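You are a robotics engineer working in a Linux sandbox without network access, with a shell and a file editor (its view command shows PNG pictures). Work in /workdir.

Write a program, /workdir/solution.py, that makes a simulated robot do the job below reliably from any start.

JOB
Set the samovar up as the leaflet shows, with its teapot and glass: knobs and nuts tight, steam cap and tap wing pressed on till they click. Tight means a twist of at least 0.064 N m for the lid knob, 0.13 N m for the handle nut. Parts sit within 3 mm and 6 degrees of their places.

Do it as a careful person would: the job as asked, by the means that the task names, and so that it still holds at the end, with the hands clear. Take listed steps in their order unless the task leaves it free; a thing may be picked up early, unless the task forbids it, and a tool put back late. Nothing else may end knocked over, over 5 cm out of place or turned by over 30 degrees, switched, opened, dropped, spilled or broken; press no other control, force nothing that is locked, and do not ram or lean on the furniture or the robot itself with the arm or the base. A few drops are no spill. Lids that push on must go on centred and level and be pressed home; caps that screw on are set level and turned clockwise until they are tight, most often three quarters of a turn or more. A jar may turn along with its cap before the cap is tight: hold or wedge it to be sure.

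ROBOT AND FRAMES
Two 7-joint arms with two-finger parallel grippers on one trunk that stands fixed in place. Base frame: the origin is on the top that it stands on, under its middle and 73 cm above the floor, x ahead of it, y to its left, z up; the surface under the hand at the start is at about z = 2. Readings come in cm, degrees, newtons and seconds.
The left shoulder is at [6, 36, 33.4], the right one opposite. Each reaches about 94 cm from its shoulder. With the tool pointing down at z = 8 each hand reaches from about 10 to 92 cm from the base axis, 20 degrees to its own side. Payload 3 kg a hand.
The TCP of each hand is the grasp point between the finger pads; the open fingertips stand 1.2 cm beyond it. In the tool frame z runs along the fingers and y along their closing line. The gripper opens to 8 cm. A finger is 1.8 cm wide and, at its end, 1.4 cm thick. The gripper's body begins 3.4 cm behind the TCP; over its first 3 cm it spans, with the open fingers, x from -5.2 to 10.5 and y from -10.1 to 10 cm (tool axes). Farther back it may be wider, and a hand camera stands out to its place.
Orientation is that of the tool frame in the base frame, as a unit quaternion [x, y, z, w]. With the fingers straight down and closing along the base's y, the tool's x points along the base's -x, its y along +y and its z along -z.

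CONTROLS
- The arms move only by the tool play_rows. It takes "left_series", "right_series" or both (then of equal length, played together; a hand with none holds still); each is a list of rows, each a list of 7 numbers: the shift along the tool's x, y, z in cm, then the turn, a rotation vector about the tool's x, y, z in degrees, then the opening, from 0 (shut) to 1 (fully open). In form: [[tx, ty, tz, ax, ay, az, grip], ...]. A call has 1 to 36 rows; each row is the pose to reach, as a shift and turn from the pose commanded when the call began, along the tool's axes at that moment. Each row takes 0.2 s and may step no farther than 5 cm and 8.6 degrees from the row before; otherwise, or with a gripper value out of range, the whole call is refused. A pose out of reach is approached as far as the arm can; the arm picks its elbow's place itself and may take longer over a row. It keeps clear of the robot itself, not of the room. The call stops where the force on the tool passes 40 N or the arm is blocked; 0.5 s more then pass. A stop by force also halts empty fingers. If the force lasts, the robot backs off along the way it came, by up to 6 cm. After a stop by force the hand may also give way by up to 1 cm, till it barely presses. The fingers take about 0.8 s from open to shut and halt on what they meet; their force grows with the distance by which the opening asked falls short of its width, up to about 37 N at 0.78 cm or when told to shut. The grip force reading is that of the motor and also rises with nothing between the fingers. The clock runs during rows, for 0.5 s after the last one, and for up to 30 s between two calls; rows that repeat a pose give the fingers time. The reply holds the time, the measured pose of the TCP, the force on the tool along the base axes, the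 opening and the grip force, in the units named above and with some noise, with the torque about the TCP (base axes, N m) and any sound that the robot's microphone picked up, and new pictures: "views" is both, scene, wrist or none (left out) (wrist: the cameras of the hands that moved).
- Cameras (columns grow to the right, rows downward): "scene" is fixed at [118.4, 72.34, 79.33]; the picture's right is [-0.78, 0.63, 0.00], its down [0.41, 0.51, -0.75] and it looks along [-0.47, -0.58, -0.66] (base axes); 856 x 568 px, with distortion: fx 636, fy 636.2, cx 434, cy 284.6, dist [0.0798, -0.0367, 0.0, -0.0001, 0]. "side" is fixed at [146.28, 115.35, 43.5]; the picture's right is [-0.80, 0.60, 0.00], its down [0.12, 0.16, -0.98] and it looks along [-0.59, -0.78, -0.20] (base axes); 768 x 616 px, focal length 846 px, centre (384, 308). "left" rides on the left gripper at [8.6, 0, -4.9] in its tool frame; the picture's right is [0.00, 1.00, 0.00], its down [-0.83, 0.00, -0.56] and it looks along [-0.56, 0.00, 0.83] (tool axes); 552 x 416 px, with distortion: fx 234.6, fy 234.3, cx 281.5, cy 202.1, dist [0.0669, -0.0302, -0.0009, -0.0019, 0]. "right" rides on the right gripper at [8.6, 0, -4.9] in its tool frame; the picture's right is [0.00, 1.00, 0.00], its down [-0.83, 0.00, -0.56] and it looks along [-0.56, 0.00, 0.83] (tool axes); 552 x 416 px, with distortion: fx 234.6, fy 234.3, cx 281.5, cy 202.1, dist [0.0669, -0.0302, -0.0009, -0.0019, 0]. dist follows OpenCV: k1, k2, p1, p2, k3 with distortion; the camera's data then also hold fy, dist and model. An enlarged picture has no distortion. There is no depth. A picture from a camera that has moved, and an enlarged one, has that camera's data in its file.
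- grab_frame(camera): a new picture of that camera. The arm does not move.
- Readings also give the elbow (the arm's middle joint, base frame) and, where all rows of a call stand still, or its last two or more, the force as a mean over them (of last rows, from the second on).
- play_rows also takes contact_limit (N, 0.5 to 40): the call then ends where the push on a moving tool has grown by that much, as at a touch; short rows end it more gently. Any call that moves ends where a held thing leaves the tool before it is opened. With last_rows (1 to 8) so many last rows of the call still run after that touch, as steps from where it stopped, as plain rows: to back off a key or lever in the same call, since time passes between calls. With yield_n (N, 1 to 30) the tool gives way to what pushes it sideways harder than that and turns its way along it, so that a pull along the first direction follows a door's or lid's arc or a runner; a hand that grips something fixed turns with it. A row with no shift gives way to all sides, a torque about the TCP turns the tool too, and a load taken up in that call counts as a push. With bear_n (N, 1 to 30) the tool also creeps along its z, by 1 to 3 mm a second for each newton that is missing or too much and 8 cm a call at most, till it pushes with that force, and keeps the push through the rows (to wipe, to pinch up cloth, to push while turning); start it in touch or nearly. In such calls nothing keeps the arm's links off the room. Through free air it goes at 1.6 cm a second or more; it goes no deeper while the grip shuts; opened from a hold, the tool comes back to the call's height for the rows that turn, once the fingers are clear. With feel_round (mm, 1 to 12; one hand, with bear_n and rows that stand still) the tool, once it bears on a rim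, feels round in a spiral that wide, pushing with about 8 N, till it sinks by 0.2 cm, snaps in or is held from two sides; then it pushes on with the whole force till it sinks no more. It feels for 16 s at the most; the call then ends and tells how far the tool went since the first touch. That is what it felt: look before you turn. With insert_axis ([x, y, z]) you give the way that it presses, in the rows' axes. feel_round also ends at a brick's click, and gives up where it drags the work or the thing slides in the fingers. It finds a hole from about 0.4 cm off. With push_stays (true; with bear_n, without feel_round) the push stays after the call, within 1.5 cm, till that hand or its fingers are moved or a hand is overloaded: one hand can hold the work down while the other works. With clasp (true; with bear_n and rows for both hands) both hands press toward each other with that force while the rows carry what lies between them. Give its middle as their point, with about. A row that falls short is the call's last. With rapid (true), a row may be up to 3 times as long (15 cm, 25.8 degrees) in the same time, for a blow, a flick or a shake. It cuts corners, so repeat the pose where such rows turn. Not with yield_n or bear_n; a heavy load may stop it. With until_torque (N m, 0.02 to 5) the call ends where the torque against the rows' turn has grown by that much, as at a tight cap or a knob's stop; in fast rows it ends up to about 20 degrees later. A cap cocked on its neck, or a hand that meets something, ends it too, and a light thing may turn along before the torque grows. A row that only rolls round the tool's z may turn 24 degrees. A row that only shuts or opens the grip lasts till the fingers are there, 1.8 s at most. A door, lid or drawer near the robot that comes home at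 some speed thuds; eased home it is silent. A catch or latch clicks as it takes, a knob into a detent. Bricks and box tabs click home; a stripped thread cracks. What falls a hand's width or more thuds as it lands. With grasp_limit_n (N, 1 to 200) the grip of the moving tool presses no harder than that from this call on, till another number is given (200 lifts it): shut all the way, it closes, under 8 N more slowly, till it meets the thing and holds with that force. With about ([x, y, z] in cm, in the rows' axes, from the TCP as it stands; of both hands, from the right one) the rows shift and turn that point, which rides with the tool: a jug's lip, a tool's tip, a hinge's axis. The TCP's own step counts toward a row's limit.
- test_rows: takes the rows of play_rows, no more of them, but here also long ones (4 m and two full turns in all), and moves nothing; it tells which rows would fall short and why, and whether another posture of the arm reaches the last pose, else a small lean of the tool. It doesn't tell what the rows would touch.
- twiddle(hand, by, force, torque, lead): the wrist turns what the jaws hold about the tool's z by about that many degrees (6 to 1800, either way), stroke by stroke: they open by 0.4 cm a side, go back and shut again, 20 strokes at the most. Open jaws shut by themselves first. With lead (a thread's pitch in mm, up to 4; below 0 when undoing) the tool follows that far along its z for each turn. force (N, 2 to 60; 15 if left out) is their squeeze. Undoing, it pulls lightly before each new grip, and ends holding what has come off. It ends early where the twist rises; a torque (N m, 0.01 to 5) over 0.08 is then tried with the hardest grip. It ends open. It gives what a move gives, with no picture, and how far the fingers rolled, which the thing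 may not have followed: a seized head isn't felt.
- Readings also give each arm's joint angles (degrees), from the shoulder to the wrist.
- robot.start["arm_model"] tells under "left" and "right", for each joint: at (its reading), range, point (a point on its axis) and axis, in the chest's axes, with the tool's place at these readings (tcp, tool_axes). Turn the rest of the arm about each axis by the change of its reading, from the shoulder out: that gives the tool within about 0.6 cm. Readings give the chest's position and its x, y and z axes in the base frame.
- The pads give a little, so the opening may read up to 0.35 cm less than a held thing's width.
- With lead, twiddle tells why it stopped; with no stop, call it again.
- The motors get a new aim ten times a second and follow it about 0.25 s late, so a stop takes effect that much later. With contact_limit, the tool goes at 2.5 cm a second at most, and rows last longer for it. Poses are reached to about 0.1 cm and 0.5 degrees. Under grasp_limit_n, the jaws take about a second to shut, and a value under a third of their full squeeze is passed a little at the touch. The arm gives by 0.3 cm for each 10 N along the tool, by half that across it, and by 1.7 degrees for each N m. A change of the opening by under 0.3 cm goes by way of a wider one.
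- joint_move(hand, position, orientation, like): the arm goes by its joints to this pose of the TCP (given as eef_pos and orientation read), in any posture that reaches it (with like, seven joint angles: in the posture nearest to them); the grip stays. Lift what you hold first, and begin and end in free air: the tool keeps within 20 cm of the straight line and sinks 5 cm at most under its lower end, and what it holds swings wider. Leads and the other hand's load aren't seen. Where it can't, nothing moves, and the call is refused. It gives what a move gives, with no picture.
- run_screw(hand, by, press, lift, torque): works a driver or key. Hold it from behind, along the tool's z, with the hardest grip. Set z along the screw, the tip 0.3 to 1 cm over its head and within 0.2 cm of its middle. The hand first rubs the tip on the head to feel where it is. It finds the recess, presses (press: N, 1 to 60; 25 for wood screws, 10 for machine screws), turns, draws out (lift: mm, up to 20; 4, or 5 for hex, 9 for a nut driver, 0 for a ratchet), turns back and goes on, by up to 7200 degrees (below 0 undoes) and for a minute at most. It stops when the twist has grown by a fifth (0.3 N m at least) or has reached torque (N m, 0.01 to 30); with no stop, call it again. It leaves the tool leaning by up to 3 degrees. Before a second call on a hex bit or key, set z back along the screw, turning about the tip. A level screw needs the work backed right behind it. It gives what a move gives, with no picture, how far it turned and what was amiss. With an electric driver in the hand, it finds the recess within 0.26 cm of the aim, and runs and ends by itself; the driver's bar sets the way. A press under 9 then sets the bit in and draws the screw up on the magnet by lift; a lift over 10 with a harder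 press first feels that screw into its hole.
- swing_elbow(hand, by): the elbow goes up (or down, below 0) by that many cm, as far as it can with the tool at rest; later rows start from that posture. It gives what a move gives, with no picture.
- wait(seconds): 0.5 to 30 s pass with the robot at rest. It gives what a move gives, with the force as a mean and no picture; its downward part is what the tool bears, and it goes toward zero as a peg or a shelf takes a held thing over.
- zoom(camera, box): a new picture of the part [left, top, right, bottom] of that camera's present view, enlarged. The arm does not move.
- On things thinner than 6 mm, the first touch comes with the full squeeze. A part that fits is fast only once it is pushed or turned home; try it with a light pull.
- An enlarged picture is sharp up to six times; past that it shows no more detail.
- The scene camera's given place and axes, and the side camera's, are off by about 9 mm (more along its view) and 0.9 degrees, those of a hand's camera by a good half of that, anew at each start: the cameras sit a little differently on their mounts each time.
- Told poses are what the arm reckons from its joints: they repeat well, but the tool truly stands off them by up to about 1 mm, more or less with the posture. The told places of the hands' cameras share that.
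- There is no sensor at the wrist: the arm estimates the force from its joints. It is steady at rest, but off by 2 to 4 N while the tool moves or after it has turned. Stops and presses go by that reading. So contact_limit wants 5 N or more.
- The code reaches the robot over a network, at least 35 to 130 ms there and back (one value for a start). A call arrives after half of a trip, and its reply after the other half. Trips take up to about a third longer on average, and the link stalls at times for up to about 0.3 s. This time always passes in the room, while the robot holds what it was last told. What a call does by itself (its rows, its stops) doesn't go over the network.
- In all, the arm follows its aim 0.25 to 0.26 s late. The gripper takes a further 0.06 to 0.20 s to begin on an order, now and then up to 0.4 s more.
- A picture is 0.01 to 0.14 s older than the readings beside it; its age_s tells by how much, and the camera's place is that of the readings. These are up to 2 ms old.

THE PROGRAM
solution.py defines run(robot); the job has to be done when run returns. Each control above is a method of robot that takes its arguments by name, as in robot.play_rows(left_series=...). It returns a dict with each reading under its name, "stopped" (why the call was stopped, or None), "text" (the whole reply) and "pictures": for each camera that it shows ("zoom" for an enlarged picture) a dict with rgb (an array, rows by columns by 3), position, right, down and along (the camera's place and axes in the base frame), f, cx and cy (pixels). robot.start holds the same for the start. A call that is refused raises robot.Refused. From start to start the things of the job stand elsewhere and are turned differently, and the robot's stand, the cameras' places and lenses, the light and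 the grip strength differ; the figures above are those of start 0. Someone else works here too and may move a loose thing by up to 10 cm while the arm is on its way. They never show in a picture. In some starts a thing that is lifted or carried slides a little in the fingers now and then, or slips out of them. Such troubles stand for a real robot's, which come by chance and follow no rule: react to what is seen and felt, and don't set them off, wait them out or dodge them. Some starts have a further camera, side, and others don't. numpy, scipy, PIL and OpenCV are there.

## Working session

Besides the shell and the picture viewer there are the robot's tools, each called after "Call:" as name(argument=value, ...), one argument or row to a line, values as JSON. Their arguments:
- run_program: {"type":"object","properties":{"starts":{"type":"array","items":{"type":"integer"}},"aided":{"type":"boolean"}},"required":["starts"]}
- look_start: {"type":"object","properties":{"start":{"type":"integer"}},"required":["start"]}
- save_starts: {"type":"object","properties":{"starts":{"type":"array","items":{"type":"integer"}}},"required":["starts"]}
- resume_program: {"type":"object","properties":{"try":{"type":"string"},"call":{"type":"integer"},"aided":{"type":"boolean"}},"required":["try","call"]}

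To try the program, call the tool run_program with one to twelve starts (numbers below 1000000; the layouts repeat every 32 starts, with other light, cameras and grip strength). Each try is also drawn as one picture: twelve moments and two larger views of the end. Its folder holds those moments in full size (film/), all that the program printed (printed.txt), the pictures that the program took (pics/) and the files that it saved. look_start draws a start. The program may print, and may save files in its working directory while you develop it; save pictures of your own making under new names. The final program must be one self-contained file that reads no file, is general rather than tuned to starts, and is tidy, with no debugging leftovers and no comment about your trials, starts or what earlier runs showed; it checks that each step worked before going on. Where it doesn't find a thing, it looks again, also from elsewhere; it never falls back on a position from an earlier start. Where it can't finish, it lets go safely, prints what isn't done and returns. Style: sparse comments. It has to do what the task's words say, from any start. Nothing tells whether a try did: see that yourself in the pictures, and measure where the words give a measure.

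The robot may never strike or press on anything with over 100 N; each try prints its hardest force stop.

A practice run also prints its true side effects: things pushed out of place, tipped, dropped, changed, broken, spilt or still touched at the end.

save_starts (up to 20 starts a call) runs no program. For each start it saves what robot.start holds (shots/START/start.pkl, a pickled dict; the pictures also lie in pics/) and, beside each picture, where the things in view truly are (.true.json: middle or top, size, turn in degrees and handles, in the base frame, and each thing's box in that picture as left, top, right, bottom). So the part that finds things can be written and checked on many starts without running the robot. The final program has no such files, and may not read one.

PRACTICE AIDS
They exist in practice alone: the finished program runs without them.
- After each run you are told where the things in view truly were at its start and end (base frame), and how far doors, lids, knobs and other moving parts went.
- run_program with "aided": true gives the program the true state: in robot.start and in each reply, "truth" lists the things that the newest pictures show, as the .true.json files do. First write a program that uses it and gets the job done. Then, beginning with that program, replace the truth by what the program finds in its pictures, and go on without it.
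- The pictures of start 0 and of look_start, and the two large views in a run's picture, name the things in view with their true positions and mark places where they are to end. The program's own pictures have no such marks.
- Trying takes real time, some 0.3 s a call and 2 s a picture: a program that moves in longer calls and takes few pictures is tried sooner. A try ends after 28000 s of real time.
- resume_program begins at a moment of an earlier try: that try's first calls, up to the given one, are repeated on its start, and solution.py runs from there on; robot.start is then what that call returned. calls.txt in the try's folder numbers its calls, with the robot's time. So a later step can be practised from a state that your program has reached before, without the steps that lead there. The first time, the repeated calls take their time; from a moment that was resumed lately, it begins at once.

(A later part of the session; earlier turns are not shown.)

View /workdir/v/a.png

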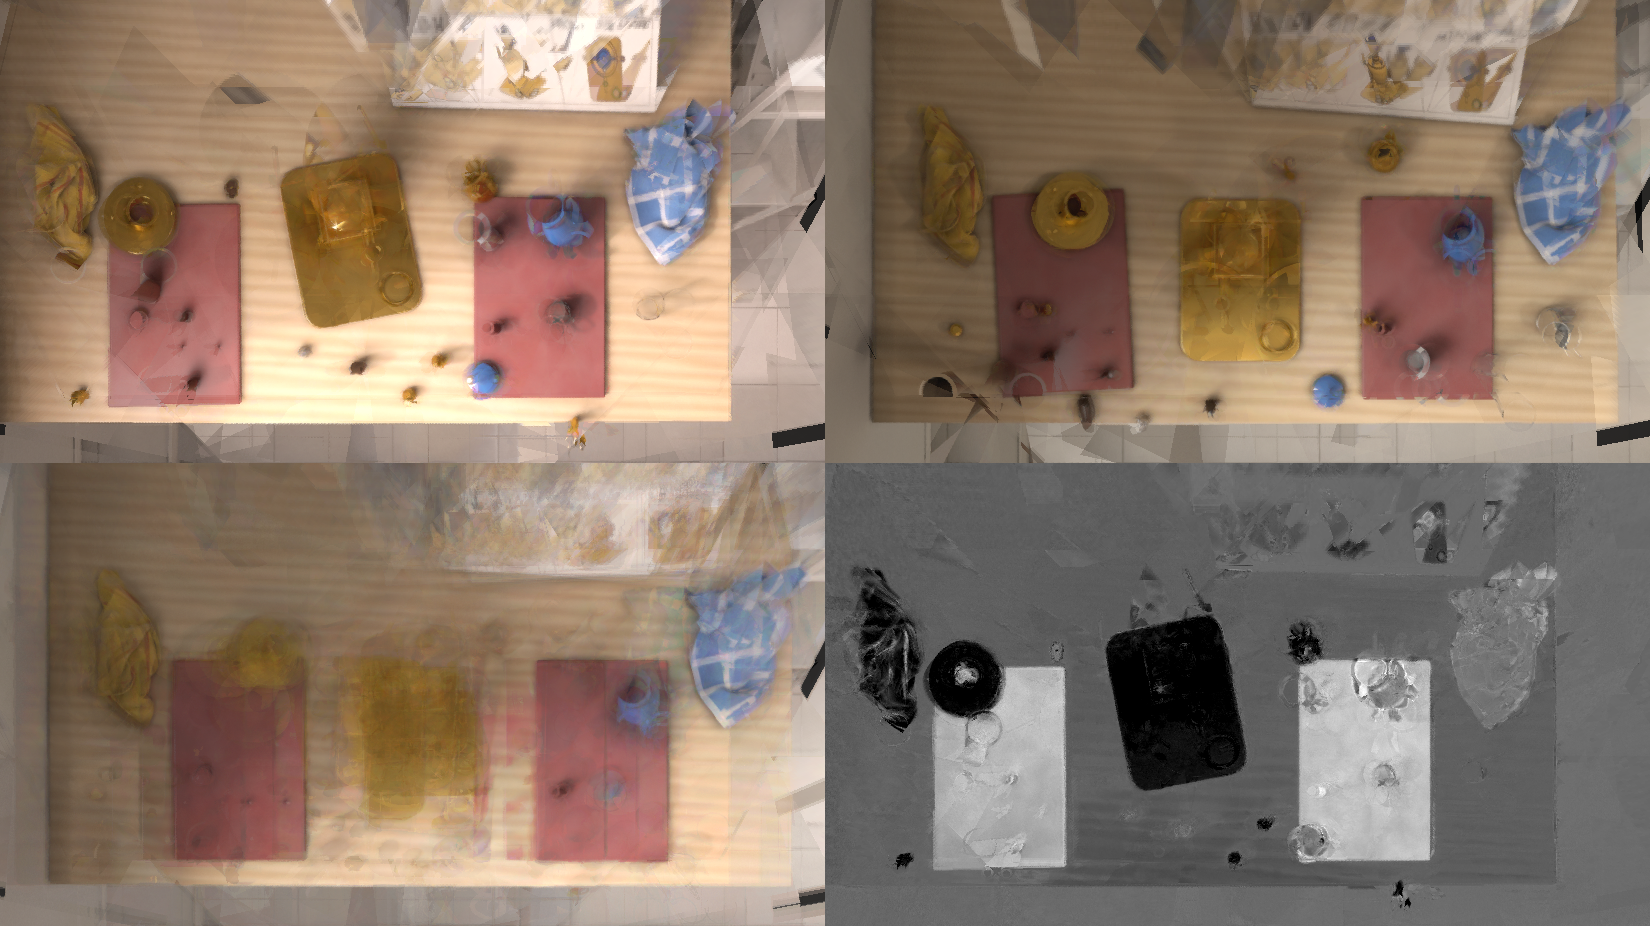

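```bash
cd /workdir && ls -la . src dev runs && wc -l src/*.py dev/*.py
```

```text
.:
total 44
drwxr-xr-x  9 agent agent 4096 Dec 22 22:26 .
drwxr-xr-x 22 root  root  4096 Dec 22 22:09 ..
drwxr-xr-x  3 agent agent 4096 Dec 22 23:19 dev
drwxr-xr-x  2 agent agent 4096 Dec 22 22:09 pics
drwxr-xr-x 24 agent agent 4096 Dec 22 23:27 runs
drwxr-xr-x 37 agent agent 4096 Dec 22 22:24 shots
-rw-r--r--  1 agent agent 1006 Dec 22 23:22 solution.py
drwxr-xr-x  2 agent agent 4096 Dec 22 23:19 src
drwxr-xr-x  3 agent agent 4096 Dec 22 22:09 start0
drwxr-xr-x  2 agent agent 4096 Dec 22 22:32 v

dev:
total 24152
drwxr-xr-x 3 agent agent    4096 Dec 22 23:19 .
drwxr-xr-x 9 agent agent    4096 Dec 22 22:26 ..
drwxr-xr-x 2 agent agent    4096 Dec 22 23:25 __pycache__
-rw-r--r-- 1 agent agent   16441 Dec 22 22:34 b0.pkl
-rw-r--r-- 1 agent agent    2654 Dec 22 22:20 base0.py
-rw-r--r-- 1 agent agent     186 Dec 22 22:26 build.py
-rw-r--r-- 1 agent agent    3642 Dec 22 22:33 bundle.py
-rw-r--r-- 1 agent agent    2081 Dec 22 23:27 dbg.py
-rw-r--r-- 1 agent agent    9459 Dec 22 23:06 exp1.py
-rw-r--r-- 1 agent agent     293 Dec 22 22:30 he0.pkl
-rw-r--r-- 1 agent agent    1939 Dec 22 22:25 m1.py
-rw-r--r-- 1 agent agent     601 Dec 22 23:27 m10.py
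-rw-r--r-- 1 agent agent    1370 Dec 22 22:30 m2.py
-rw-r--r-- 1 agent agent     479 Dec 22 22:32 m3.py
-rw-r--r-- 1 agent agent    1245 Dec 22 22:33 m4.py
-rw-r--r-- 1 agent agent     816 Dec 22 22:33 m5.py
-rw-r--r-- 1 agent agent     885 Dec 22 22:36 m6.py
-rw-r--r-- 1 agent agent    1097 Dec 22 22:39 m7.py
-rw-r--r-- 1 agent agent     666 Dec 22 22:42 m8.py
-rw-r--r-- 1 agent agent     911 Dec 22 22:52 m9.py
-rw-r--r-- 1 agent agent     831 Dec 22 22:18 mont.py
-rw-r--r-- 1 agent agent    1028 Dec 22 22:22 prof.py
-rw-r--r-- 1 agent agent     423 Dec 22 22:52 show.py
-rw-r--r-- 1 agent agent   44321 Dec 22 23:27 sol.py
-rw-r--r-- 1 agent agent 4077099 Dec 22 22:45 state_a.pkl
-rw-r--r-- 1 agent agent 4083953 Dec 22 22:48 state_b.pkl
-rw-r--r-- 1 agent agent 4094176 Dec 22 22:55 state_c.pkl
-rw-r--r-- 1 agent agent 4094170 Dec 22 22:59 state_d.pkl
-rw-r--r-- 1 agent agent 4094438 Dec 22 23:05 state_e.pkl
-rw-r--r-- 1 agent agent 4096374 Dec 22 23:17 state_f.pkl
-rw-r--r-- 1 agent agent     789 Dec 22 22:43 t1.py
-rw-r--r-- 1 agent agent     332 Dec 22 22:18 truth.py
-rw-r--r-- 1 agent agent    1715 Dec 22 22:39 tune.py

runs:
total 96
drwxr-xr-x 24 agent agent 4096 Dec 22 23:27 .
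drwxr-xr-x  9 agent agent 4096 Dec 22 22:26 ..
drwxr-xr-x  4 agent agent 4096 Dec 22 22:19 003_start6
drwxr-xr-x  4 agent agent 4096 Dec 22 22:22 004_start0
drwxr-xr-x  4 agent agent 4096 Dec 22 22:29 006_start0
drwxr-xr-x  4 agent agent 4096 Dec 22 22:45 007_start0
drwxr-xr-x  4 agent agent 4096 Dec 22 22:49 008_start0
drwxr-xr-x  4 agent agent 4096 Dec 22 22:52 009_start0
drwxr-xr-x  4 agent agent 4096 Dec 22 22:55 010_start0
drwxr-xr-x  4 agent agent 4096 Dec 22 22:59 011_start0
drwxr-xr-x  4 agent agent 4096 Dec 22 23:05 012_start0
drwxr-xr-x  4 agent agent 4096 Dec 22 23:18 013_start0
drwxr-xr-x  4 agent agent 4096 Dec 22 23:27 015_start10
drwxr-xr-x  4 agent agent 4096 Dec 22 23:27 015_start15
drwxr-xr-x  4 agent agent 4096 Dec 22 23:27 015_start16
drwxr-xr-x  4 agent agent 4096 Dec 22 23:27 015_start2
drwxr-xr-x  4 agent agent 4096 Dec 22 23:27 015_start22
drwxr-xr-x  4 agent agent 4096 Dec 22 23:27 015_start24
drwxr-xr-x  4 agent agent 4096 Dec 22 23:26 015_start27
drwxr-xr-x  4 agent agent 4096 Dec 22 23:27 015_start29
drwxr-xr-x  4 agent agent 4096 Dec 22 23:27 015_start3
drwxr-xr-x  4 agent agent 4096 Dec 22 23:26 015_start4
drwxr-xr-x  4 agent agent 4096 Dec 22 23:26 015_start7
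drwxr-xr-x  4 agent agent 4096 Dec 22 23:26 015_start9

src:
total 68
drwxr-xr-x 2 agent agent 4096 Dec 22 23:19 .
drwxr-xr-x 9 agent agent 4096 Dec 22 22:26 ..
-rw-r--r-- 1 agent agent 2379 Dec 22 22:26 a_head.py
-rw-r--r-- 1 agent agent 7464 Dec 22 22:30 b_shapes.py
-rw-r--r-- 1 agent agent 4337 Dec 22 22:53 c_parts.py
-rw-r--r-- 1 agent agent 4316 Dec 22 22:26 d_kin.py
-rw-r--r-- 1 agent agent 7396 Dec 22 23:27 e_vision.py
-rw-r--r-- 1 agent agent 5394 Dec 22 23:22 f_arm.py
-rw-r--r-- 1 agent agent 3546 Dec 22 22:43 g_scene.py
-rw-r--r-- 1 agent agent 6743 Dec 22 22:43 h_plan.py
-rw-r--r-- 1 agent agent 2730 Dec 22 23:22 j_cell.py
    92 src/a_head.py
   157 src/b_shapes.py
    59 src/c_parts.py
    72 src/d_kin.py
   154 src/e_vision.py
   120 src/f_arm.py
    85 src/g_scene.py
   138 src/h_plan.py
    56 src/j_cell.py
    49 dev/base0.py
     4 dev/build.py
    53 dev/bundle.py
    32 dev/dbg.py
   128 dev/exp1.py
    29 dev/m1.py
    10 dev/m10.py
    24 dev/m2.py
     8 dev/m3.py
    16 dev/m4.py
     9 dev/m5.py
    14 dev/m6.py
    18 dev/m7.py
    13 dev/m8.py
    14 dev/m9.py
    15 dev/mont.py
    18 dev/prof.py
     6 dev/show.py
   949 dev/sol.py
    10 dev/t1.py
     8 dev/truth.py
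    25 dev/tune.py
  2385 total
```

```bash
cd /workdir && cat src/a_head.py src/b_shapes.py src/c_parts.py
```

```text
"""Assembles the samovar, its teapot and its glass in the order of the leaflet. Units: cm, degrees, newtons."""
import itertools

import cv2
import numpy as np
from scipy.spatial import cKDTree
from scipy.spatial.transform import Rotation

HANDS = ("right", "left")
UP = np.array([0.0, 0.0, 1.0])
DOWN = np.diag([-1.0, 1.0, -1.0])


# ---------------------------------------------------------------- geometry

def unit(v):
    v = np.asarray(v, float)
    return v / np.maximum(np.linalg.norm(v, axis=-1, keepdims=True), 1e-9)


def dot(a, b):
    return (a * b).sum(-1)


def norm(v):
    return np.linalg.norm(v, axis=-1)


def wrap(degrees):
    return (degrees + 180) % 360 - 180


def rot(axis, degrees):
    axis = np.eye(3)["xyz".index(axis)] if isinstance(axis, str) else unit(axis)
    return Rotation.from_rotvec(np.multiply.outer(np.radians(degrees), axis)).as_matrix()


def rotvec(R):
    return np.degrees(Rotation.from_matrix(R).as_rotvec())


def pose(R=None, p=(0, 0, 0)):
    R = np.eye(3) if R is None else R
    T = np.zeros(np.broadcast_shapes(R.shape[:-2], np.shape(p)[:-1]) + (4, 4))
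    T[..., :3, :3], T[..., :3, 3], T[..., 3, 3] = R, p, 1
    return T


def shifted(T, d):
    return pose(T[..., :3, :3], T[..., :3, 3] + d)


def inv(T):
    return np.linalg.inv(T)


def apply(T, P):
    return np.asarray(P, float) @ T[:3, :3].T + T[:3, 3]


def angle(a, b):
    return np.degrees(np.arccos(np.clip(dot(unit(a), unit(b)), -1, 1)))


def heading(v):
    return np.degrees(np.arctan2(v[1], v[0]))


def level(degrees):
    a = np.radians(degrees)
    return np.stack([np.cos(a), np.sin(a), np.zeros_like(a)], -1)


def align(a, b):
    """The least rotation that takes direction a to direction b."""
    axis = np.cross(a, b)
    return rot(axis if norm(axis) > 1e-9 else np.cross(a, [0.6, 0.8, 0.01]), angle(a, b))


def along_line(points, step):
    """Evenly spread points on a polyline, with its direction at each."""
    points = np.asarray(points, float)
    legs = np.diff(points, axis=0)
    ends = np.cumsum(norm(legs))
    count = max(1, round(ends[-1] / step))
    s = (np.arange(count) + 0.5) * ends[-1] / count
    i = np.searchsorted(ends, s)
    return points[i + 1] - unit(legs)[i] * (ends[i] - s)[:, None], unit(legs)[i]


def grid(*axes):
    return np.stack(np.meshgrid(*axes, indexing="ij"), -1).reshape(-1, len(axes)).astype(float)
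# ---------------------------------------------------------------- solids

class Outline:
    """A filled polygon, shrunk a little so that points on its border count as outside."""

    def __init__(self, polygon):
        self.origin = polygon.min(0) - 0.1
        self.cell = 0.02
        size = np.ceil((polygon.max(0) + 0.1 - self.origin) / self.cell).astype(int)
        mask = np.zeros(size[::-1], np.uint8)
        cv2.fillPoly(mask, [np.round((polygon - self.origin) / self.cell).astype(np.int32)], 1)
        self.mask = cv2.erode(mask, np.ones((3, 3), np.uint8)) > 0

    def holds(self, a, b):
        i = np.clip((b - self.origin[1]) / self.cell + 0.5, 0, self.mask.shape[0] - 1).astype(int)
        j = np.clip((a - self.origin[0]) / self.cell + 0.5, 0, self.mask.shape[1] - 1).astype(int)
        return self.mask[i, j]


class Lathe:
    """A counter-clockwise (radius, height) profile turned about an upright axis."""

    def __init__(self, profile, at=(0, 0, 0)):
        self.profile, self.at = np.array(profile, float), np.array(at, float)
        self.legs = np.roll(self.profile, -1, 0) - self.profile
        self.normals = unit(self.legs[:, ::-1] * [1, -1])
        self.sharp = angle(self.normals, np.roll(self.normals, 1, 0)) > 30
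        self.outline = Outline(self.profile - np.outer(self.profile[:, 0] == 0, [0.1, 0]))

    def holds(self, P):
        P = P - self.at
        return self.outline.holds(np.hypot(P[:, 0], P[:, 1]), P[:, 2])

    def circles(self, profile, step):
        counts = np.maximum(2 * np.pi * profile[:, 0] / step, 1).round().astype(int)
        i = np.repeat(np.arange(len(profile)), counts)
        radial = level(np.concatenate([(np.arange(n) + 0.5) * 360 / n for n in counts]))
        return i, radial, radial * profile[i, :1] + UP * profile[i, 1:] + self.at

    def surface(self, step):
        rings = np.vstack([along_line([*self.profile, self.profile[0]], step)[0], self.profile[self.sharp]])
        return self.circles(rings, step)[2]

    def edges(self, eye, step):
        i, radial, P = self.circles(self.profile, step)
        towards = np.c_[dot(eye - P, radial), (eye - P)[:, 2]]
        front, behind = dot(towards, self.normals[i]) > 0, dot(towards, self.normals[i - 1]) > 0
        keep = ((front != behind) | (front & self.sharp[i])) & (self.profile[i, 0] > 0)
        found = [(P[keep], np.cross(UP, radial[keep]))]
        e = eye - self.at
        for (r, z), (dr, dz), (nr, nz) in zip(self.profile, self.legs, self.normals):
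            over, under = nr * r - nz * (e[2] - z), nr * norm(e[:2])
            if abs(over) < abs(under) and 2 * r + dr > 0:
                for side in (1, -1):
                    d = level(heading(e) + side * np.degrees(np.arccos(over / under)))
                    found.append(along_line(self.at + [d * r + UP * z, d * (r + dr) + UP * (z + dz)], step))
        return found


class Pipe:
    """A round bar along a path of (x, z, radius) in the plane y = 0."""

    def __init__(self, path):
        path = np.array(path, float)
        self.path = np.c_[path[:, 0], np.zeros(len(path)), path[:, 1:]]
        self.beads = along_line(self.path, 0.15)[0]
        self.tree = cKDTree(self.beads[:, :3])

    def holds(self, P):
        d, i = self.tree.query(P)
        return d < self.beads[i, 3] - 0.03

    def surface(self, step):
        beads, D = along_line(self.path, step)
        across = unit(np.cross(D[:, :3], [0, 1, 0]))
        return np.vstack([beads[:, :3] + beads[:, 3:] * (c * across + [0, s, 0]) for c, s, _ in level(np.arange(0, 360, 45.0))])

    def edges(self, eye, step):
        beads, D = along_line(self.path, step)
        side = unit(np.cross(D[:, :3], eye - beads[:, :3])) * beads[:, 3:]
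        return [(beads[:, :3] + side, D[:, :3]), (beads[:, :3] - side, D[:, :3])]


class Slab:
    """A polygon drawn out from low to high along the last of three axes."""

    def __init__(self, polygon, low, high, axes="xyz"):
        self.polygon, self.low, self.high = np.array(polygon, float), low, high
        self.axes = np.eye(3)[["xyz".index(a) for a in axes]]
        self.outline = Outline(self.polygon)
        legs = np.roll(self.polygon, -1, 0) - self.polygon
        self.corners = self.polygon[angle(legs, np.roll(legs, 1, 0)) > 50]

    def holds(self, P):
        P = P @ self.axes.T
        return self.outline.holds(P[:, 0], P[:, 1]) & (P[:, 2] > self.low + 0.02) & (P[:, 2] < self.high - 0.02)

    def loop(self, height, step):
        return along_line(np.array([(*p, height) for p in [*self.polygon, self.polygon[0]]]) @ self.axes, step)

    def surface(self, step):
        (a0, b0), (a1, b1) = self.polygon.min(0), self.polygon.max(0)
        faces = grid(np.arange(a0, a1, step), np.arange(b0, b1, step), [self.low, self.high])
        heights = np.linspace(self.low, self.high, 2 + int((self.high - self.low) / step))
        return np.vstack([faces[self.outline.holds(faces[:, 0], faces[:, 1])] @ self.axes, *[self.loop(h, step)[0] for h in heights]])

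    def edges(self, eye, step):
        posts = [along_line(np.array([(*p, self.low), (*p, self.high)]) @ self.axes, step) for p in self.corners]
        return [self.loop(self.low, step), self.loop(self.high, step), *posts]


class Shape:
    """A rigid thing made of solids. Its origin is the middle of its foot and z is its axis."""

    def __init__(self, *solids, clear=False, step=0.35):
        self.solids, self.clear = solids, clear
        clouds = [s.surface(step) for s in solids]
        self.boxes = [(c.min(0) - 0.15, c.max(0) + 0.15) for c in clouds]
        self.cloud = np.vstack(clouds)
        self.low, self.high = self.cloud.min(0), self.cloud.max(0)
        self.height = self.high[2]
        self.middle = UP * self.height / 2
        self.radius = norm(self.cloud - self.middle).max()

    def holds(self, P):
        inside = np.zeros(len(P), bool)
        for solid, (low, high) in zip(self.solids, self.boxes):
            near = np.flatnonzero(((P > low) & (P < high)).all(1))
            inside[near] |= solid.holds(P[near])
        return inside

    def hides(self, P, eye):
        """Which of the points this shape hides from the eye."""
        rays = unit(eye - P) + 1e-9
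        t0, t1 = (self.low - 0.1 - P) / rays, (self.high + 0.1 - P) / rays
        near = np.maximum(np.minimum(t0, t1).max(1), 0)
        far = np.minimum(np.maximum(t0, t1).min(1), norm(eye - P))
        counts = np.maximum((far - near) / 0.13, 0).astype(int)
        i = np.repeat(np.arange(len(P)), counts)
        t = near[i] + 0.13 * (np.arange(len(i)) - (np.cumsum(counts) - counts)[i] + 0.5)
        return np.bincount(i, self.holds(P[i] + rays[i] * t[:, None]), len(P)) > 0

    def edges(self, eye, step):
        """Points on the outline and creases that the eye sees, and the direction of the edge at each."""
        P, D = map(np.vstack, zip(*[e for s in self.solids for e in s.edges(eye, step)]))
        seen = np.ones(len(P), bool) if self.clear else ~self.hides(P, eye)
        return P[seen], D[seen]


def turned(*profile, at=(0, 0, 0)):
    return Lathe([(0, profile[0][1]), *profile, (0, profile[-1][1])], at)


def oblong(x0, x1, y0, y1, corner=0.0):
    centres = [(x1 - corner, y1 - corner), (x0 + corner, y1 - corner), (x0 + corner, y0 + corner), (x1 - corner, y0 + corner)]
    arc = np.linspace(0, 90, 7 if corner else 1)
    return [c + corner * level(90 * k + a)[:2] for k, c in enumerate(centres) for a in arc]
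# ---------------------------------------------------------------- the samovar's parts

# The body's x runs along the tap, the lid's towards its vent, the teapot's and the holder's towards the handle.
ROD, TAP, RING, VENT, STUD = 10.2, 10.0, (14.0, 5.82), 4.4, 4.6

SHAPES = {
    "body": Shape(
        Slab(oblong(-8, 18, -9.5, 9.5, 3), 0, 0.6),
        Slab(oblong(-4.5, 4.5, -4.5, 4.5), 0.6, 1.8),
        turned((3.9, 1.8), (3.9, 2), (2.55, 3.1), (2.35, 4.3), (3, 5.3), (4.8, 6.4), (6.1, 8), (6.8, 10), (7, 12), (6.9, 14),
               (6.5, 15.2), (5.9, 16.1), (5.9, 16.5), (5.5, 16.5), (5.5, 16.1), (6.4, 14), (6.6, 12), (6.3, 10), (5.6, 8.2),
               (4.4, 7), (3.4, 6.6), (2.57, 6.6), (2.57, 5.8)),
        Lathe([(1.97, 5.8), (2.57, 5.8), (2.57, 8.8), (2.37, 8.8), (1.97, 8.4)]),
        Lathe([(2.22, 0.6), (2.72, 0.6), (2.72, 1.27), (2.42, 1.27), (2.22, 1.07)], (*RING, 0)),
        turned((0.8, 6.7), (1.15, 7), (1.15, 9.8), (0.82, 9.8), (0.65, 9.62), (0.65, 7.4), at=(TAP, 0, 0)),
        Pipe([(6.2, 8.5, 0.65), (9, 8.5, 0.65)]),
        Pipe([(11, 8.5, 0.55), (11.9, 8.5, 0.55), (12.6, 8.3, 0.55), (13.05, 7.8, 0.55), (13.2, 7.1, 0.55), (13.2, 6, 0.55)]),
        Slab(oblong(-0.7, 0.7, 6.9, 11.1), 11.25, 11.75),
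        Slab(oblong(-0.7, 0.7, -11.1, -6.9), 11.25, 11.75),
        *[turned((0.28, 11.75), (0.28, 16.7), (0.2, 16.8), at=(0, y, 0)) for y in (ROD, -ROD)],
        step=0.6),
    "tube": Shape(Lathe([(1.65, 0), (1.9, 0), (1.9, 15), (1.65, 15)]), step=0.5),
    "lid": Shape(
        Lathe([(2.2, 0.8), (4.9, 0.8), (4.9, 0), (5.25, 0.3), (5.25, 0.8), (6, 0.8), (6, 1.2), (2.4, 1.2), (2.4, 2.8), (2, 2.8), (2, 1)]),
        turned((0.4, 1.2), (0.4, 1.77), (0.25, 1.9), at=(VENT, 0, 0)),
        *[turned((0.25, 1.2), (0.25, 1.94), (0.14, 2.04), at=(0, y, 0)) for y in (STUD, -STUD)],
        step=0.5),
    "cap": Shape(turned((0.4, 0.7), (0.4, 0), (0.85, 0), (0.85, 1.2), (0.55, 1.5))),
    "knob": Shape(turned((0.3, 0.8), (0.3, 0), (0.7, 0), (0.7, 0.85), (0.95, 1.1), (0.95, 2.1), (0.65, 2.4))),
    "grip": Shape(Lathe([(0.48, 0), (0.9, 0), (1.17, 1.6), (1.17, 2.4), (0.9, 4), (0.48, 4)])),
    "nut": Shape(turned((0.35, 1.1), (0.35, 0), (0.93, 0), (0.93, 1.4), (0.55, 1.8))),
    "spindle": Shape(turned((0.42, 0), (0.6, 0.18), (0.6, 2.1), (0.95, 2.1), (0.95, 3.3), (0.35, 3.3), (0.35, 4), (0.25, 4.1))),
    "wing": Shape(
        turned((0.4, 0.8), (0.4, 0), (0.95, 0), (0.95, 1.2)),
        Slab([(0.65, 1.2), (1.55, 2.55), (1, 3.55), (0, 4.05), (-1, 3.55), (-1.55, 2.55), (-0.65, 1.2)], -0.25, 0.25, "yzx")),
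    "crown": Shape(Lathe([(2, 0), (2.43, 0), (2.43, 1.65), (2.85, 2.9), (2.9, 3.8), (2.55, 3.8), (2.35, 3.6), (2.35, 2.9),
                          (2.05, 1.6), (1.5, 1.6), (1.5, 1.25), (2, 1.25)])),
    "teapot": Shape(
        turned((2.25, 0), (2.25, 0.6), (3.2, 0.9), (4, 2.6), (3.9, 3.7), (2.6, 6.1), (2.6, 7), (2.2, 7), (2.2, 6.1), (3.5, 3.6),
               (3.5, 2.6), (2.9, 1.3), (2.4, 1)),
        Pipe([(3.1, 5.2, 0.4), (5, 5.5, 0.4), (5.9, 5.05, 0.4), (6.2, 4.1, 0.4), (6.05, 2.9, 0.4), (5.4, 2.35, 0.4), (3.6, 2, 0.4)]),
        Pipe([(-3.7, 2.8, 0.8), (-5, 3.45, 0.65), (-5.5, 4.3, 0.55), (-6.15, 6, 0.42)]),
        step=0.5),
    "strainer": Shape(turned((1.85, 0), (2.07, 0.2), (2.07, 4.05), (2.6, 4.05), (2.6, 4.4), (1.97, 4.4), (1.82, 4.25), (1.82, 0.3))),
    "potlid": Shape(turned((1.5, 0), (1.7, 0.2), (1.7, 0.6), (2.5, 0.6), (2.5, 0.9), (1.7, 1.35), (0.55, 1.7), (0.7, 1.9),
                           (0.7, 2.8), (0.4, 3.1))),
    "holder": Shape(
        turned((2.12, 0), (2.12, 3.3), (1.85, 3.15), (1.85, 0.35)),
        Pipe([(2.1, 2.75, 0.22), (3.3, 3.25, 0.22), (3.85, 3, 0.22), (4.03, 2.2, 0.22), (3.9, 1.4, 0.22), (3.4, 1, 0.22), (2.1, 0.85, 0.22)])),
    "glass": Shape(turned((1.75, 0), (1.78, 2), (1.58, 3.6), (1.62, 4.4), (2.2, 7.2)), clear=True),
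}

# One finger in the tool's axes, with the face of its pad at y = 0.
FINGERTIP = [(-0.58, 0.87), (0.9, 0.87), (1.02, 0.78), (1.02, -0.78), (0.9, -0.87), (-0.58, -0.87)]
FINGER = Shape(
    Slab(FINGERTIP, 0, 0.925, "zxy"),
    Slab(FINGERTIP, 0.925, 1.42, "zxy"),
    Slab([(0.78, -0.64), (1.51, -0.64), (2.563, -2.25), (2.563, -4.4), (1.774, -4.4), (1.774, -2.26)], -0.96, 0.96, "yzx"),
    Slab([(1.3, -2.28), (1.774, -2.28), (1.774, -4.4), (1.18, -4.4), (1.18, -2.4)], -0.96, 0.96, "yzx"))
```

```bash
cd /workdir && cat src/d_kin.py src/e_vision.py
```

```text
# ---------------------------------------------------------------- arm kinematics

class Chain:
    """One arm's kinematics. The left arm's readings are those of the right arm's mirror image."""
    UPPER, FORE, CRANK, WRIST, TOOL = 31.6, 38.4, 8.25, 8.8, 20.7

    def __init__(self, hand, start):
        model = start["arm_model"][hand]
        self.limits = np.array(model["range"], float)
        self.shoulder = np.array(start["chest position"]) + model["point"][0]
        self.sign = np.array([1.0] * 7 if hand == "right" else [-1, 1, -1, 1, -1, 1, -1])

    def frames(self, q):
        q = np.asarray(q, float) * self.sign
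        R3 = rot("z", q[..., 0]) @ rot("y", q[..., 1]) @ rot("z", q[..., 2])
        R4 = R3 @ rot("y", q[..., 3])
        R6 = R4 @ rot("z", q[..., 4]) @ rot("y", q[..., 5])
        elbow = self.shoulder + R3 @ [self.CRANK, 0, self.UPPER]
        wrist = elbow + R4 @ [-self.CRANK, 0, self.FORE]
        tool = pose(R6 @ rot("z", q[..., 6]), wrist + R6 @ [-self.WRIST, 0, self.TOOL])
        return R3, elbow, R4, wrist, R6, tool

    def tool(self, q):
        return self.frames(q)[-1]

    def spheres(self, q):
        R3, elbow, R4, wrist, R6, _ = self.frames(q)
        side = R6[:, 1]
        centres = [self.shoulder + R3 @ [0, 0, 13], self.shoulder + R3 @ [0, 0, 19], self.shoulder + R3 @ [1.5, 1, 24],
                   elbow + R3 @ [-3, 3, -4], elbow + R3 @ [0, 5, 0], elbow + R3 @ [0, -5, 0],
                   elbow + R4 @ [-5, -2, 5], elbow + R4 @ [-8.25, 0, 11], elbow + R4 @ [-8.25, 0, 17],
                   wrist - 15 * R4[:, 2] + 5 * side, wrist - 8 * R4[:, 2] + 8 * side, wrist + 8 * side, wrist,
                   wrist + R6 @ [-8.8, 0, -4], wrist + R6 @ [-8.8, 0, 2], wrist + R6 @ [-8.8, 0, 6]]
        return np.array(centres), np.array([5.7] * 9 + [4.5, 4.5, 5.2, 5.2, 4.8, 4.8, 4.8])

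    def postures(self, T, rolls):
        """Elbow-up joint angles for poses T at each angle of the last joint, and how awkward each is."""
        R6 = T[:, None, :3, :3] @ rot("z", -rolls * self.sign[6])
        tool, pitch = R6[..., 2], R6[..., 1]
        line = T[:, None, :3, 3] - self.TOOL * tool + self.WRIST * R6[..., 0] - self.shoulder
        d, u = norm(line), unit(line)
        a, b = np.hypot(self.UPPER, self.CRANK), np.hypot(self.FORE, self.CRANK)
        at_wrist = np.arccos(np.clip((b * b + d * d - a * a) / (2 * b * d), -1, 1)) + np.arctan(self.CRANK / self.FORE)
        at_root = np.arccos(np.clip((a * a + d * d - b * b) / (2 * a * d), -1, 1)) + np.arctan(self.CRANK / self.UPPER)
        n = pitch - dot(u, pitch)[..., None] * u
        c = dot(u, pitch) / np.tan(at_wrist) / np.maximum(norm(n), 1e-6)
        m = np.cross(u, unit(n))
        m *= np.where(m[..., 2:] < 0, -1, 1)
        w = np.clip(c, -1, 1)[..., None] * unit(n) + np.sqrt(np.clip(1 - c * c, 0, 1))[..., None] * m
        fore = np.cos(at_wrist)[..., None] * u - np.sin(at_wrist)[..., None] * w
        upper = np.cos(at_root)[..., None] * u + np.sin(at_root)[..., None] * w
        hinge = np.cross(w, u)
        lean = np.where(dot(upper[..., :2], u[..., :2]) < 0, -1, 1)
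        swing = np.arctan2(lean * upper[..., 1], lean * upper[..., 0])

        def between(v0, v1, about):
            return np.arctan2(dot(np.cross(v0, v1), about), dot(v0, v1))

        q = np.degrees(np.stack([swing, lean * np.arccos(np.clip(upper[..., 2], -1, 1)),
                                 between(level(np.degrees(swing) + 90), hinge, upper), at_wrist + at_root,
                                 between(hinge, pitch, fore), between(fore, tool, pitch), 0 * d], -1)) * self.sign
        q[..., 6] = rolls
        room = np.minimum(q - self.limits[:, 0], self.limits[:, 1] - q).min(-1)
        cost = (hinge[..., 2] / 0.5) ** 2 + (q[..., 2] / 120) ** 2 + (q[..., 4] / 90) ** 2 + np.maximum(1 - room / 20, 0)
        return q, np.where((d < a + b - 0.15) & (np.abs(c) <= 1) & (room > 4), cost, np.inf)

    def solve(self, T):
        """The most natural posture for each pose, and its cost (infinite where out of reach)."""
        single = T.ndim == 2
        q, cost = self.postures(T.reshape(-1, 4, 4), np.arange(*self.limits[6], 0.5 if single else 3.0))
        best = (np.arange(len(q)), cost.argmin(1))
        return (q[best][0], cost[best][0]) if single else (q[best], cost[best])
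# ---------------------------------------------------------------- pictures and edge fitting

class View:
    """An undistorted picture with its camera's pose."""

    def __init__(self, picture, camera=None):
        rgb, self.f = picture["rgb"], picture["f"]
        self.centre = np.array([picture["cx"], picture["cy"]]) - 0.5
        if "dist" in picture:
            K = np.array([[self.f, 0, self.centre[0]], [0, self.f, self.centre[1]], [0, 0, 1]])
            rgb = cv2.undistort(rgb, K + np.diag([0, picture["fy"] - self.f, 0]), np.array(picture["dist"], float), None, K)
        self.rgb, self.size = rgb, np.array(rgb.shape[1::-1])
        self.camera = told_camera(picture) if camera is None else camera
        self.fingers = []

    @property
    def eye(self):
        return self.camera[:3, 3]

    def project(self, P):
        Q = (P - self.eye) @ self.camera[:3, :3]
        return Q[..., :2] * (self.f / np.maximum(Q[..., 2:], 0.1)) + self.centre

    def shows(self, uv, margin=3):
        return ((uv >= margin) & (uv <= self.size - 1 - margin)).all(-1)

    def scale(self, point):
        return self.f / max((point - self.eye) @ self.camera[:3, 2], 3.0)

    def colours(self, P):
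        """Logarithmic colour at each point; NaN outside the picture."""
        uv = self.project(P)
        u, v = np.moveaxis(np.clip(uv + 0.5, 0, self.size - 1).astype(int), -1, 0)
        return np.where(self.shows(uv, 0)[..., None], np.log(self.rgb[v, u].astype(np.float32) + 4), np.float32("nan"))

    def profiles(self, uv, normals, reach):
        """Strength of edges that run across each normal, at each pixel along it."""
        low, high = np.maximum(uv.min(0) - reach - 4, 0).astype(int), (uv.max(0) + reach + 6).astype(int)
        at = (uv[:, None] - low + normals[:, None] * np.arange(-reach, reach + 1)[:, None]).astype(np.float32)
        slopes = gradients(self.rgb[low[1]:high[1], low[0]:high[0]])
        gx, gy = (cv2.remap(g, at[..., 0], at[..., 1], cv2.INTER_LINEAR) for g in slopes)
        nx, ny = normals[:, 0, None, None], normals[:, 1, None, None]
        return np.maximum(norm(gx * nx + gy * ny) - 1.3 * norm(gy * nx - gx * ny), 0)


def gradients(rgb):
    tone = cv2.GaussianBlur(np.log(rgb.astype(np.float32) + 25), (0, 0), 0.8)
    return cv2.Scharr(tone, -1, 1, 0, scale=1 / 32), cv2.Scharr(tone, -1, 0, 1, scale=1 / 32)


def told_camera(picture):
    axes = np.c_[picture["right"], picture["down"], picture["along"]]
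    return pose(Rotation.from_matrix(axes).as_matrix(), picture["position"])


def sight(view, shape, T, others=(), spacing=5):
    """The edges of a shape at T that the view shows past the other things, in the base frame."""
    step = max(spacing / view.scale(apply(T, shape.middle)), shape.radius / 90)
    P, D = shape.edges(apply(inv(T), view.eye), step)
    P, D = apply(T, P), D @ T[:3, :3].T
    seen = view.shows(view.project(P))
    for other, place in [*others, *view.fingers]:
        if not other.clear and seen.any():
            back = inv(place)
            seen[seen] = ~other.hides(apply(back, P[seen]), apply(back, view.eye))
    return P[seen], D[seen]


class Match:
    """The picture's edges near a model's edges, and how a small motion about the pivot shifts the model's."""

    def __init__(self, view, P, D, pivot, reach):
        self.scale = view.scale(P.mean(0))
        self.reach = int(np.clip(reach * self.scale, 4, 90)) + 2
        uv = view.project(P)
        normals = unit(view.project(P + 0.01 * D) - uv)[:, ::-1] * [1, -1]
        pull = np.stack([dot(view.project(P + 0.01 * e) - uv, normals) for e in np.eye(3)], 1) * 100
        self.J = np.c_[pull, np.radians(np.cross(P - pivot, pull))]
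        g = view.profiles(uv, normals, self.reach)
        before, here, after = g[:, :-2], g[:, 1:-1], g[:, 2:]
        self.ridge = np.where((here >= before) & (here > after), np.maximum(here - 0.004, 0) / (here + 0.035), 0)
        rows, best = np.arange(len(g))[:, None], np.argsort(-self.ridge, 1)[:, :6]
        fine = (after - before) / np.maximum(2 * (2 * here - before - after), 1e-6)
        self.offsets = best + 1 - self.reach + np.clip(fine[rows, best], -0.5, 0.5)
        self.strength = self.ridge[rows, best]

    def votes(self, motions, blur):
        width = max(blur * self.scale, 1.0)
        s = np.arange(-self.reach, self.reach + 1)
        field = (self.strength[..., None] ** 2 * np.exp(-0.5 * ((s - self.offsets[..., None]) / width) ** 2)).max(1)
        some = np.arange(0, len(field), 1 + len(field) // 300)
        at = np.clip(self.J[some] @ motions.T + self.reach + 0.5, 0, 2 * self.reach).astype(int)
        return field[some[:, None], at].mean(0) * len(field)

    def equations(self, motion, blur):
        width = max(blur * self.scale, 0.9)
        residual = self.offsets - (self.J @ motion)[:, None]
        w = self.strength ** 2 * np.exp(-0.5 * (residual / width) ** 2)
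        w /= (w.sum(1, keepdims=True) + 0.25) * width ** 2
        return self.J.T @ (self.J * w.sum(1)[:, None]), self.J.T @ (w * self.offsets).sum(1)

    def support(self, motion):
        residual = self.offsets - (self.J @ motion)[:, None]
        return (self.strength * np.exp(-0.5 * (residual / max(0.035 * self.scale, 1.0)) ** 2)).max(1)


def freedom(shift, turn=0.0, axes=np.eye(3)):
    """Likely motions as columns: so far along and so many degrees about each of the axes."""
    sizes = np.r_[np.broadcast_to(shift, 3), np.broadcast_to(turn, 3)]
    return (np.kron(np.eye(2), axes) * sizes)[:, sizes > 0]


def fit(members, T, views, free, reach, others=(), rounds=3):
    """Moves a rigid group of (shape, pose within the group) onto the views' edges. Gives the pose and its support."""
    support = 0.0
    pivot = apply(T @ members[0][1], members[0][0].middle)
    gone = np.zeros(free.shape[1])
    for turn in range(rounds):
        placed = [(shape, T @ place) for shape, place in members]
        matches = []
        for view in views:
            P, D = map(np.vstack, zip(*[sight(view, *m, [*others, *(o for o in placed if o is not m)]) for m in placed]))
            if len(P) > 10:
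                matches.append(Match(view, P, D, pivot, reach))
        if not matches:
            return T, 0.0
        x, blur = np.zeros(free.shape[1]), reach / 2
        if turn == 0:
            tries = np.random.default_rng(0).normal(size=(2500, len(x))) * np.linspace(0, 1, 2500)[:, None] ** 0.3
            blur = reach / 6
            x = tries[np.argmax(sum(m.votes(tries @ free.T, blur) for m in matches) * (1 - 0.004 * dot(tries, tries)))]
        for width in np.geomspace(min(blur, 0.1), 0.022, 14):
            A, b = map(sum, zip(*[m.equations(free @ x, width) for m in matches]))
            x = np.linalg.solve(free.T @ A @ free / 20 + np.eye(len(x)), free.T @ b / 20 - gone)
        gone += x
        motion = free @ x
        support = np.concatenate([m.support(motion) for m in matches]).mean()
        R = Rotation.from_rotvec(motion[3:], degrees=True).as_matrix()
        T = pose(R, pivot + motion[:3] - R @ pivot) @ T
        pivot = pivot + motion[:3]
        reach = max(reach / 3, 0.12)
    return T, support


def best_of(fits):
    return max(fits, key=lambda found: found[1])


def alone(shape):
    return [(shape, np.eye(4))]


def fingers(tool, gap):
    return [(FINGER, tool @ pose(rot("z", a)) @ pose(p=(0, gap / 2, 0))) for a in (0, 180)]
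```

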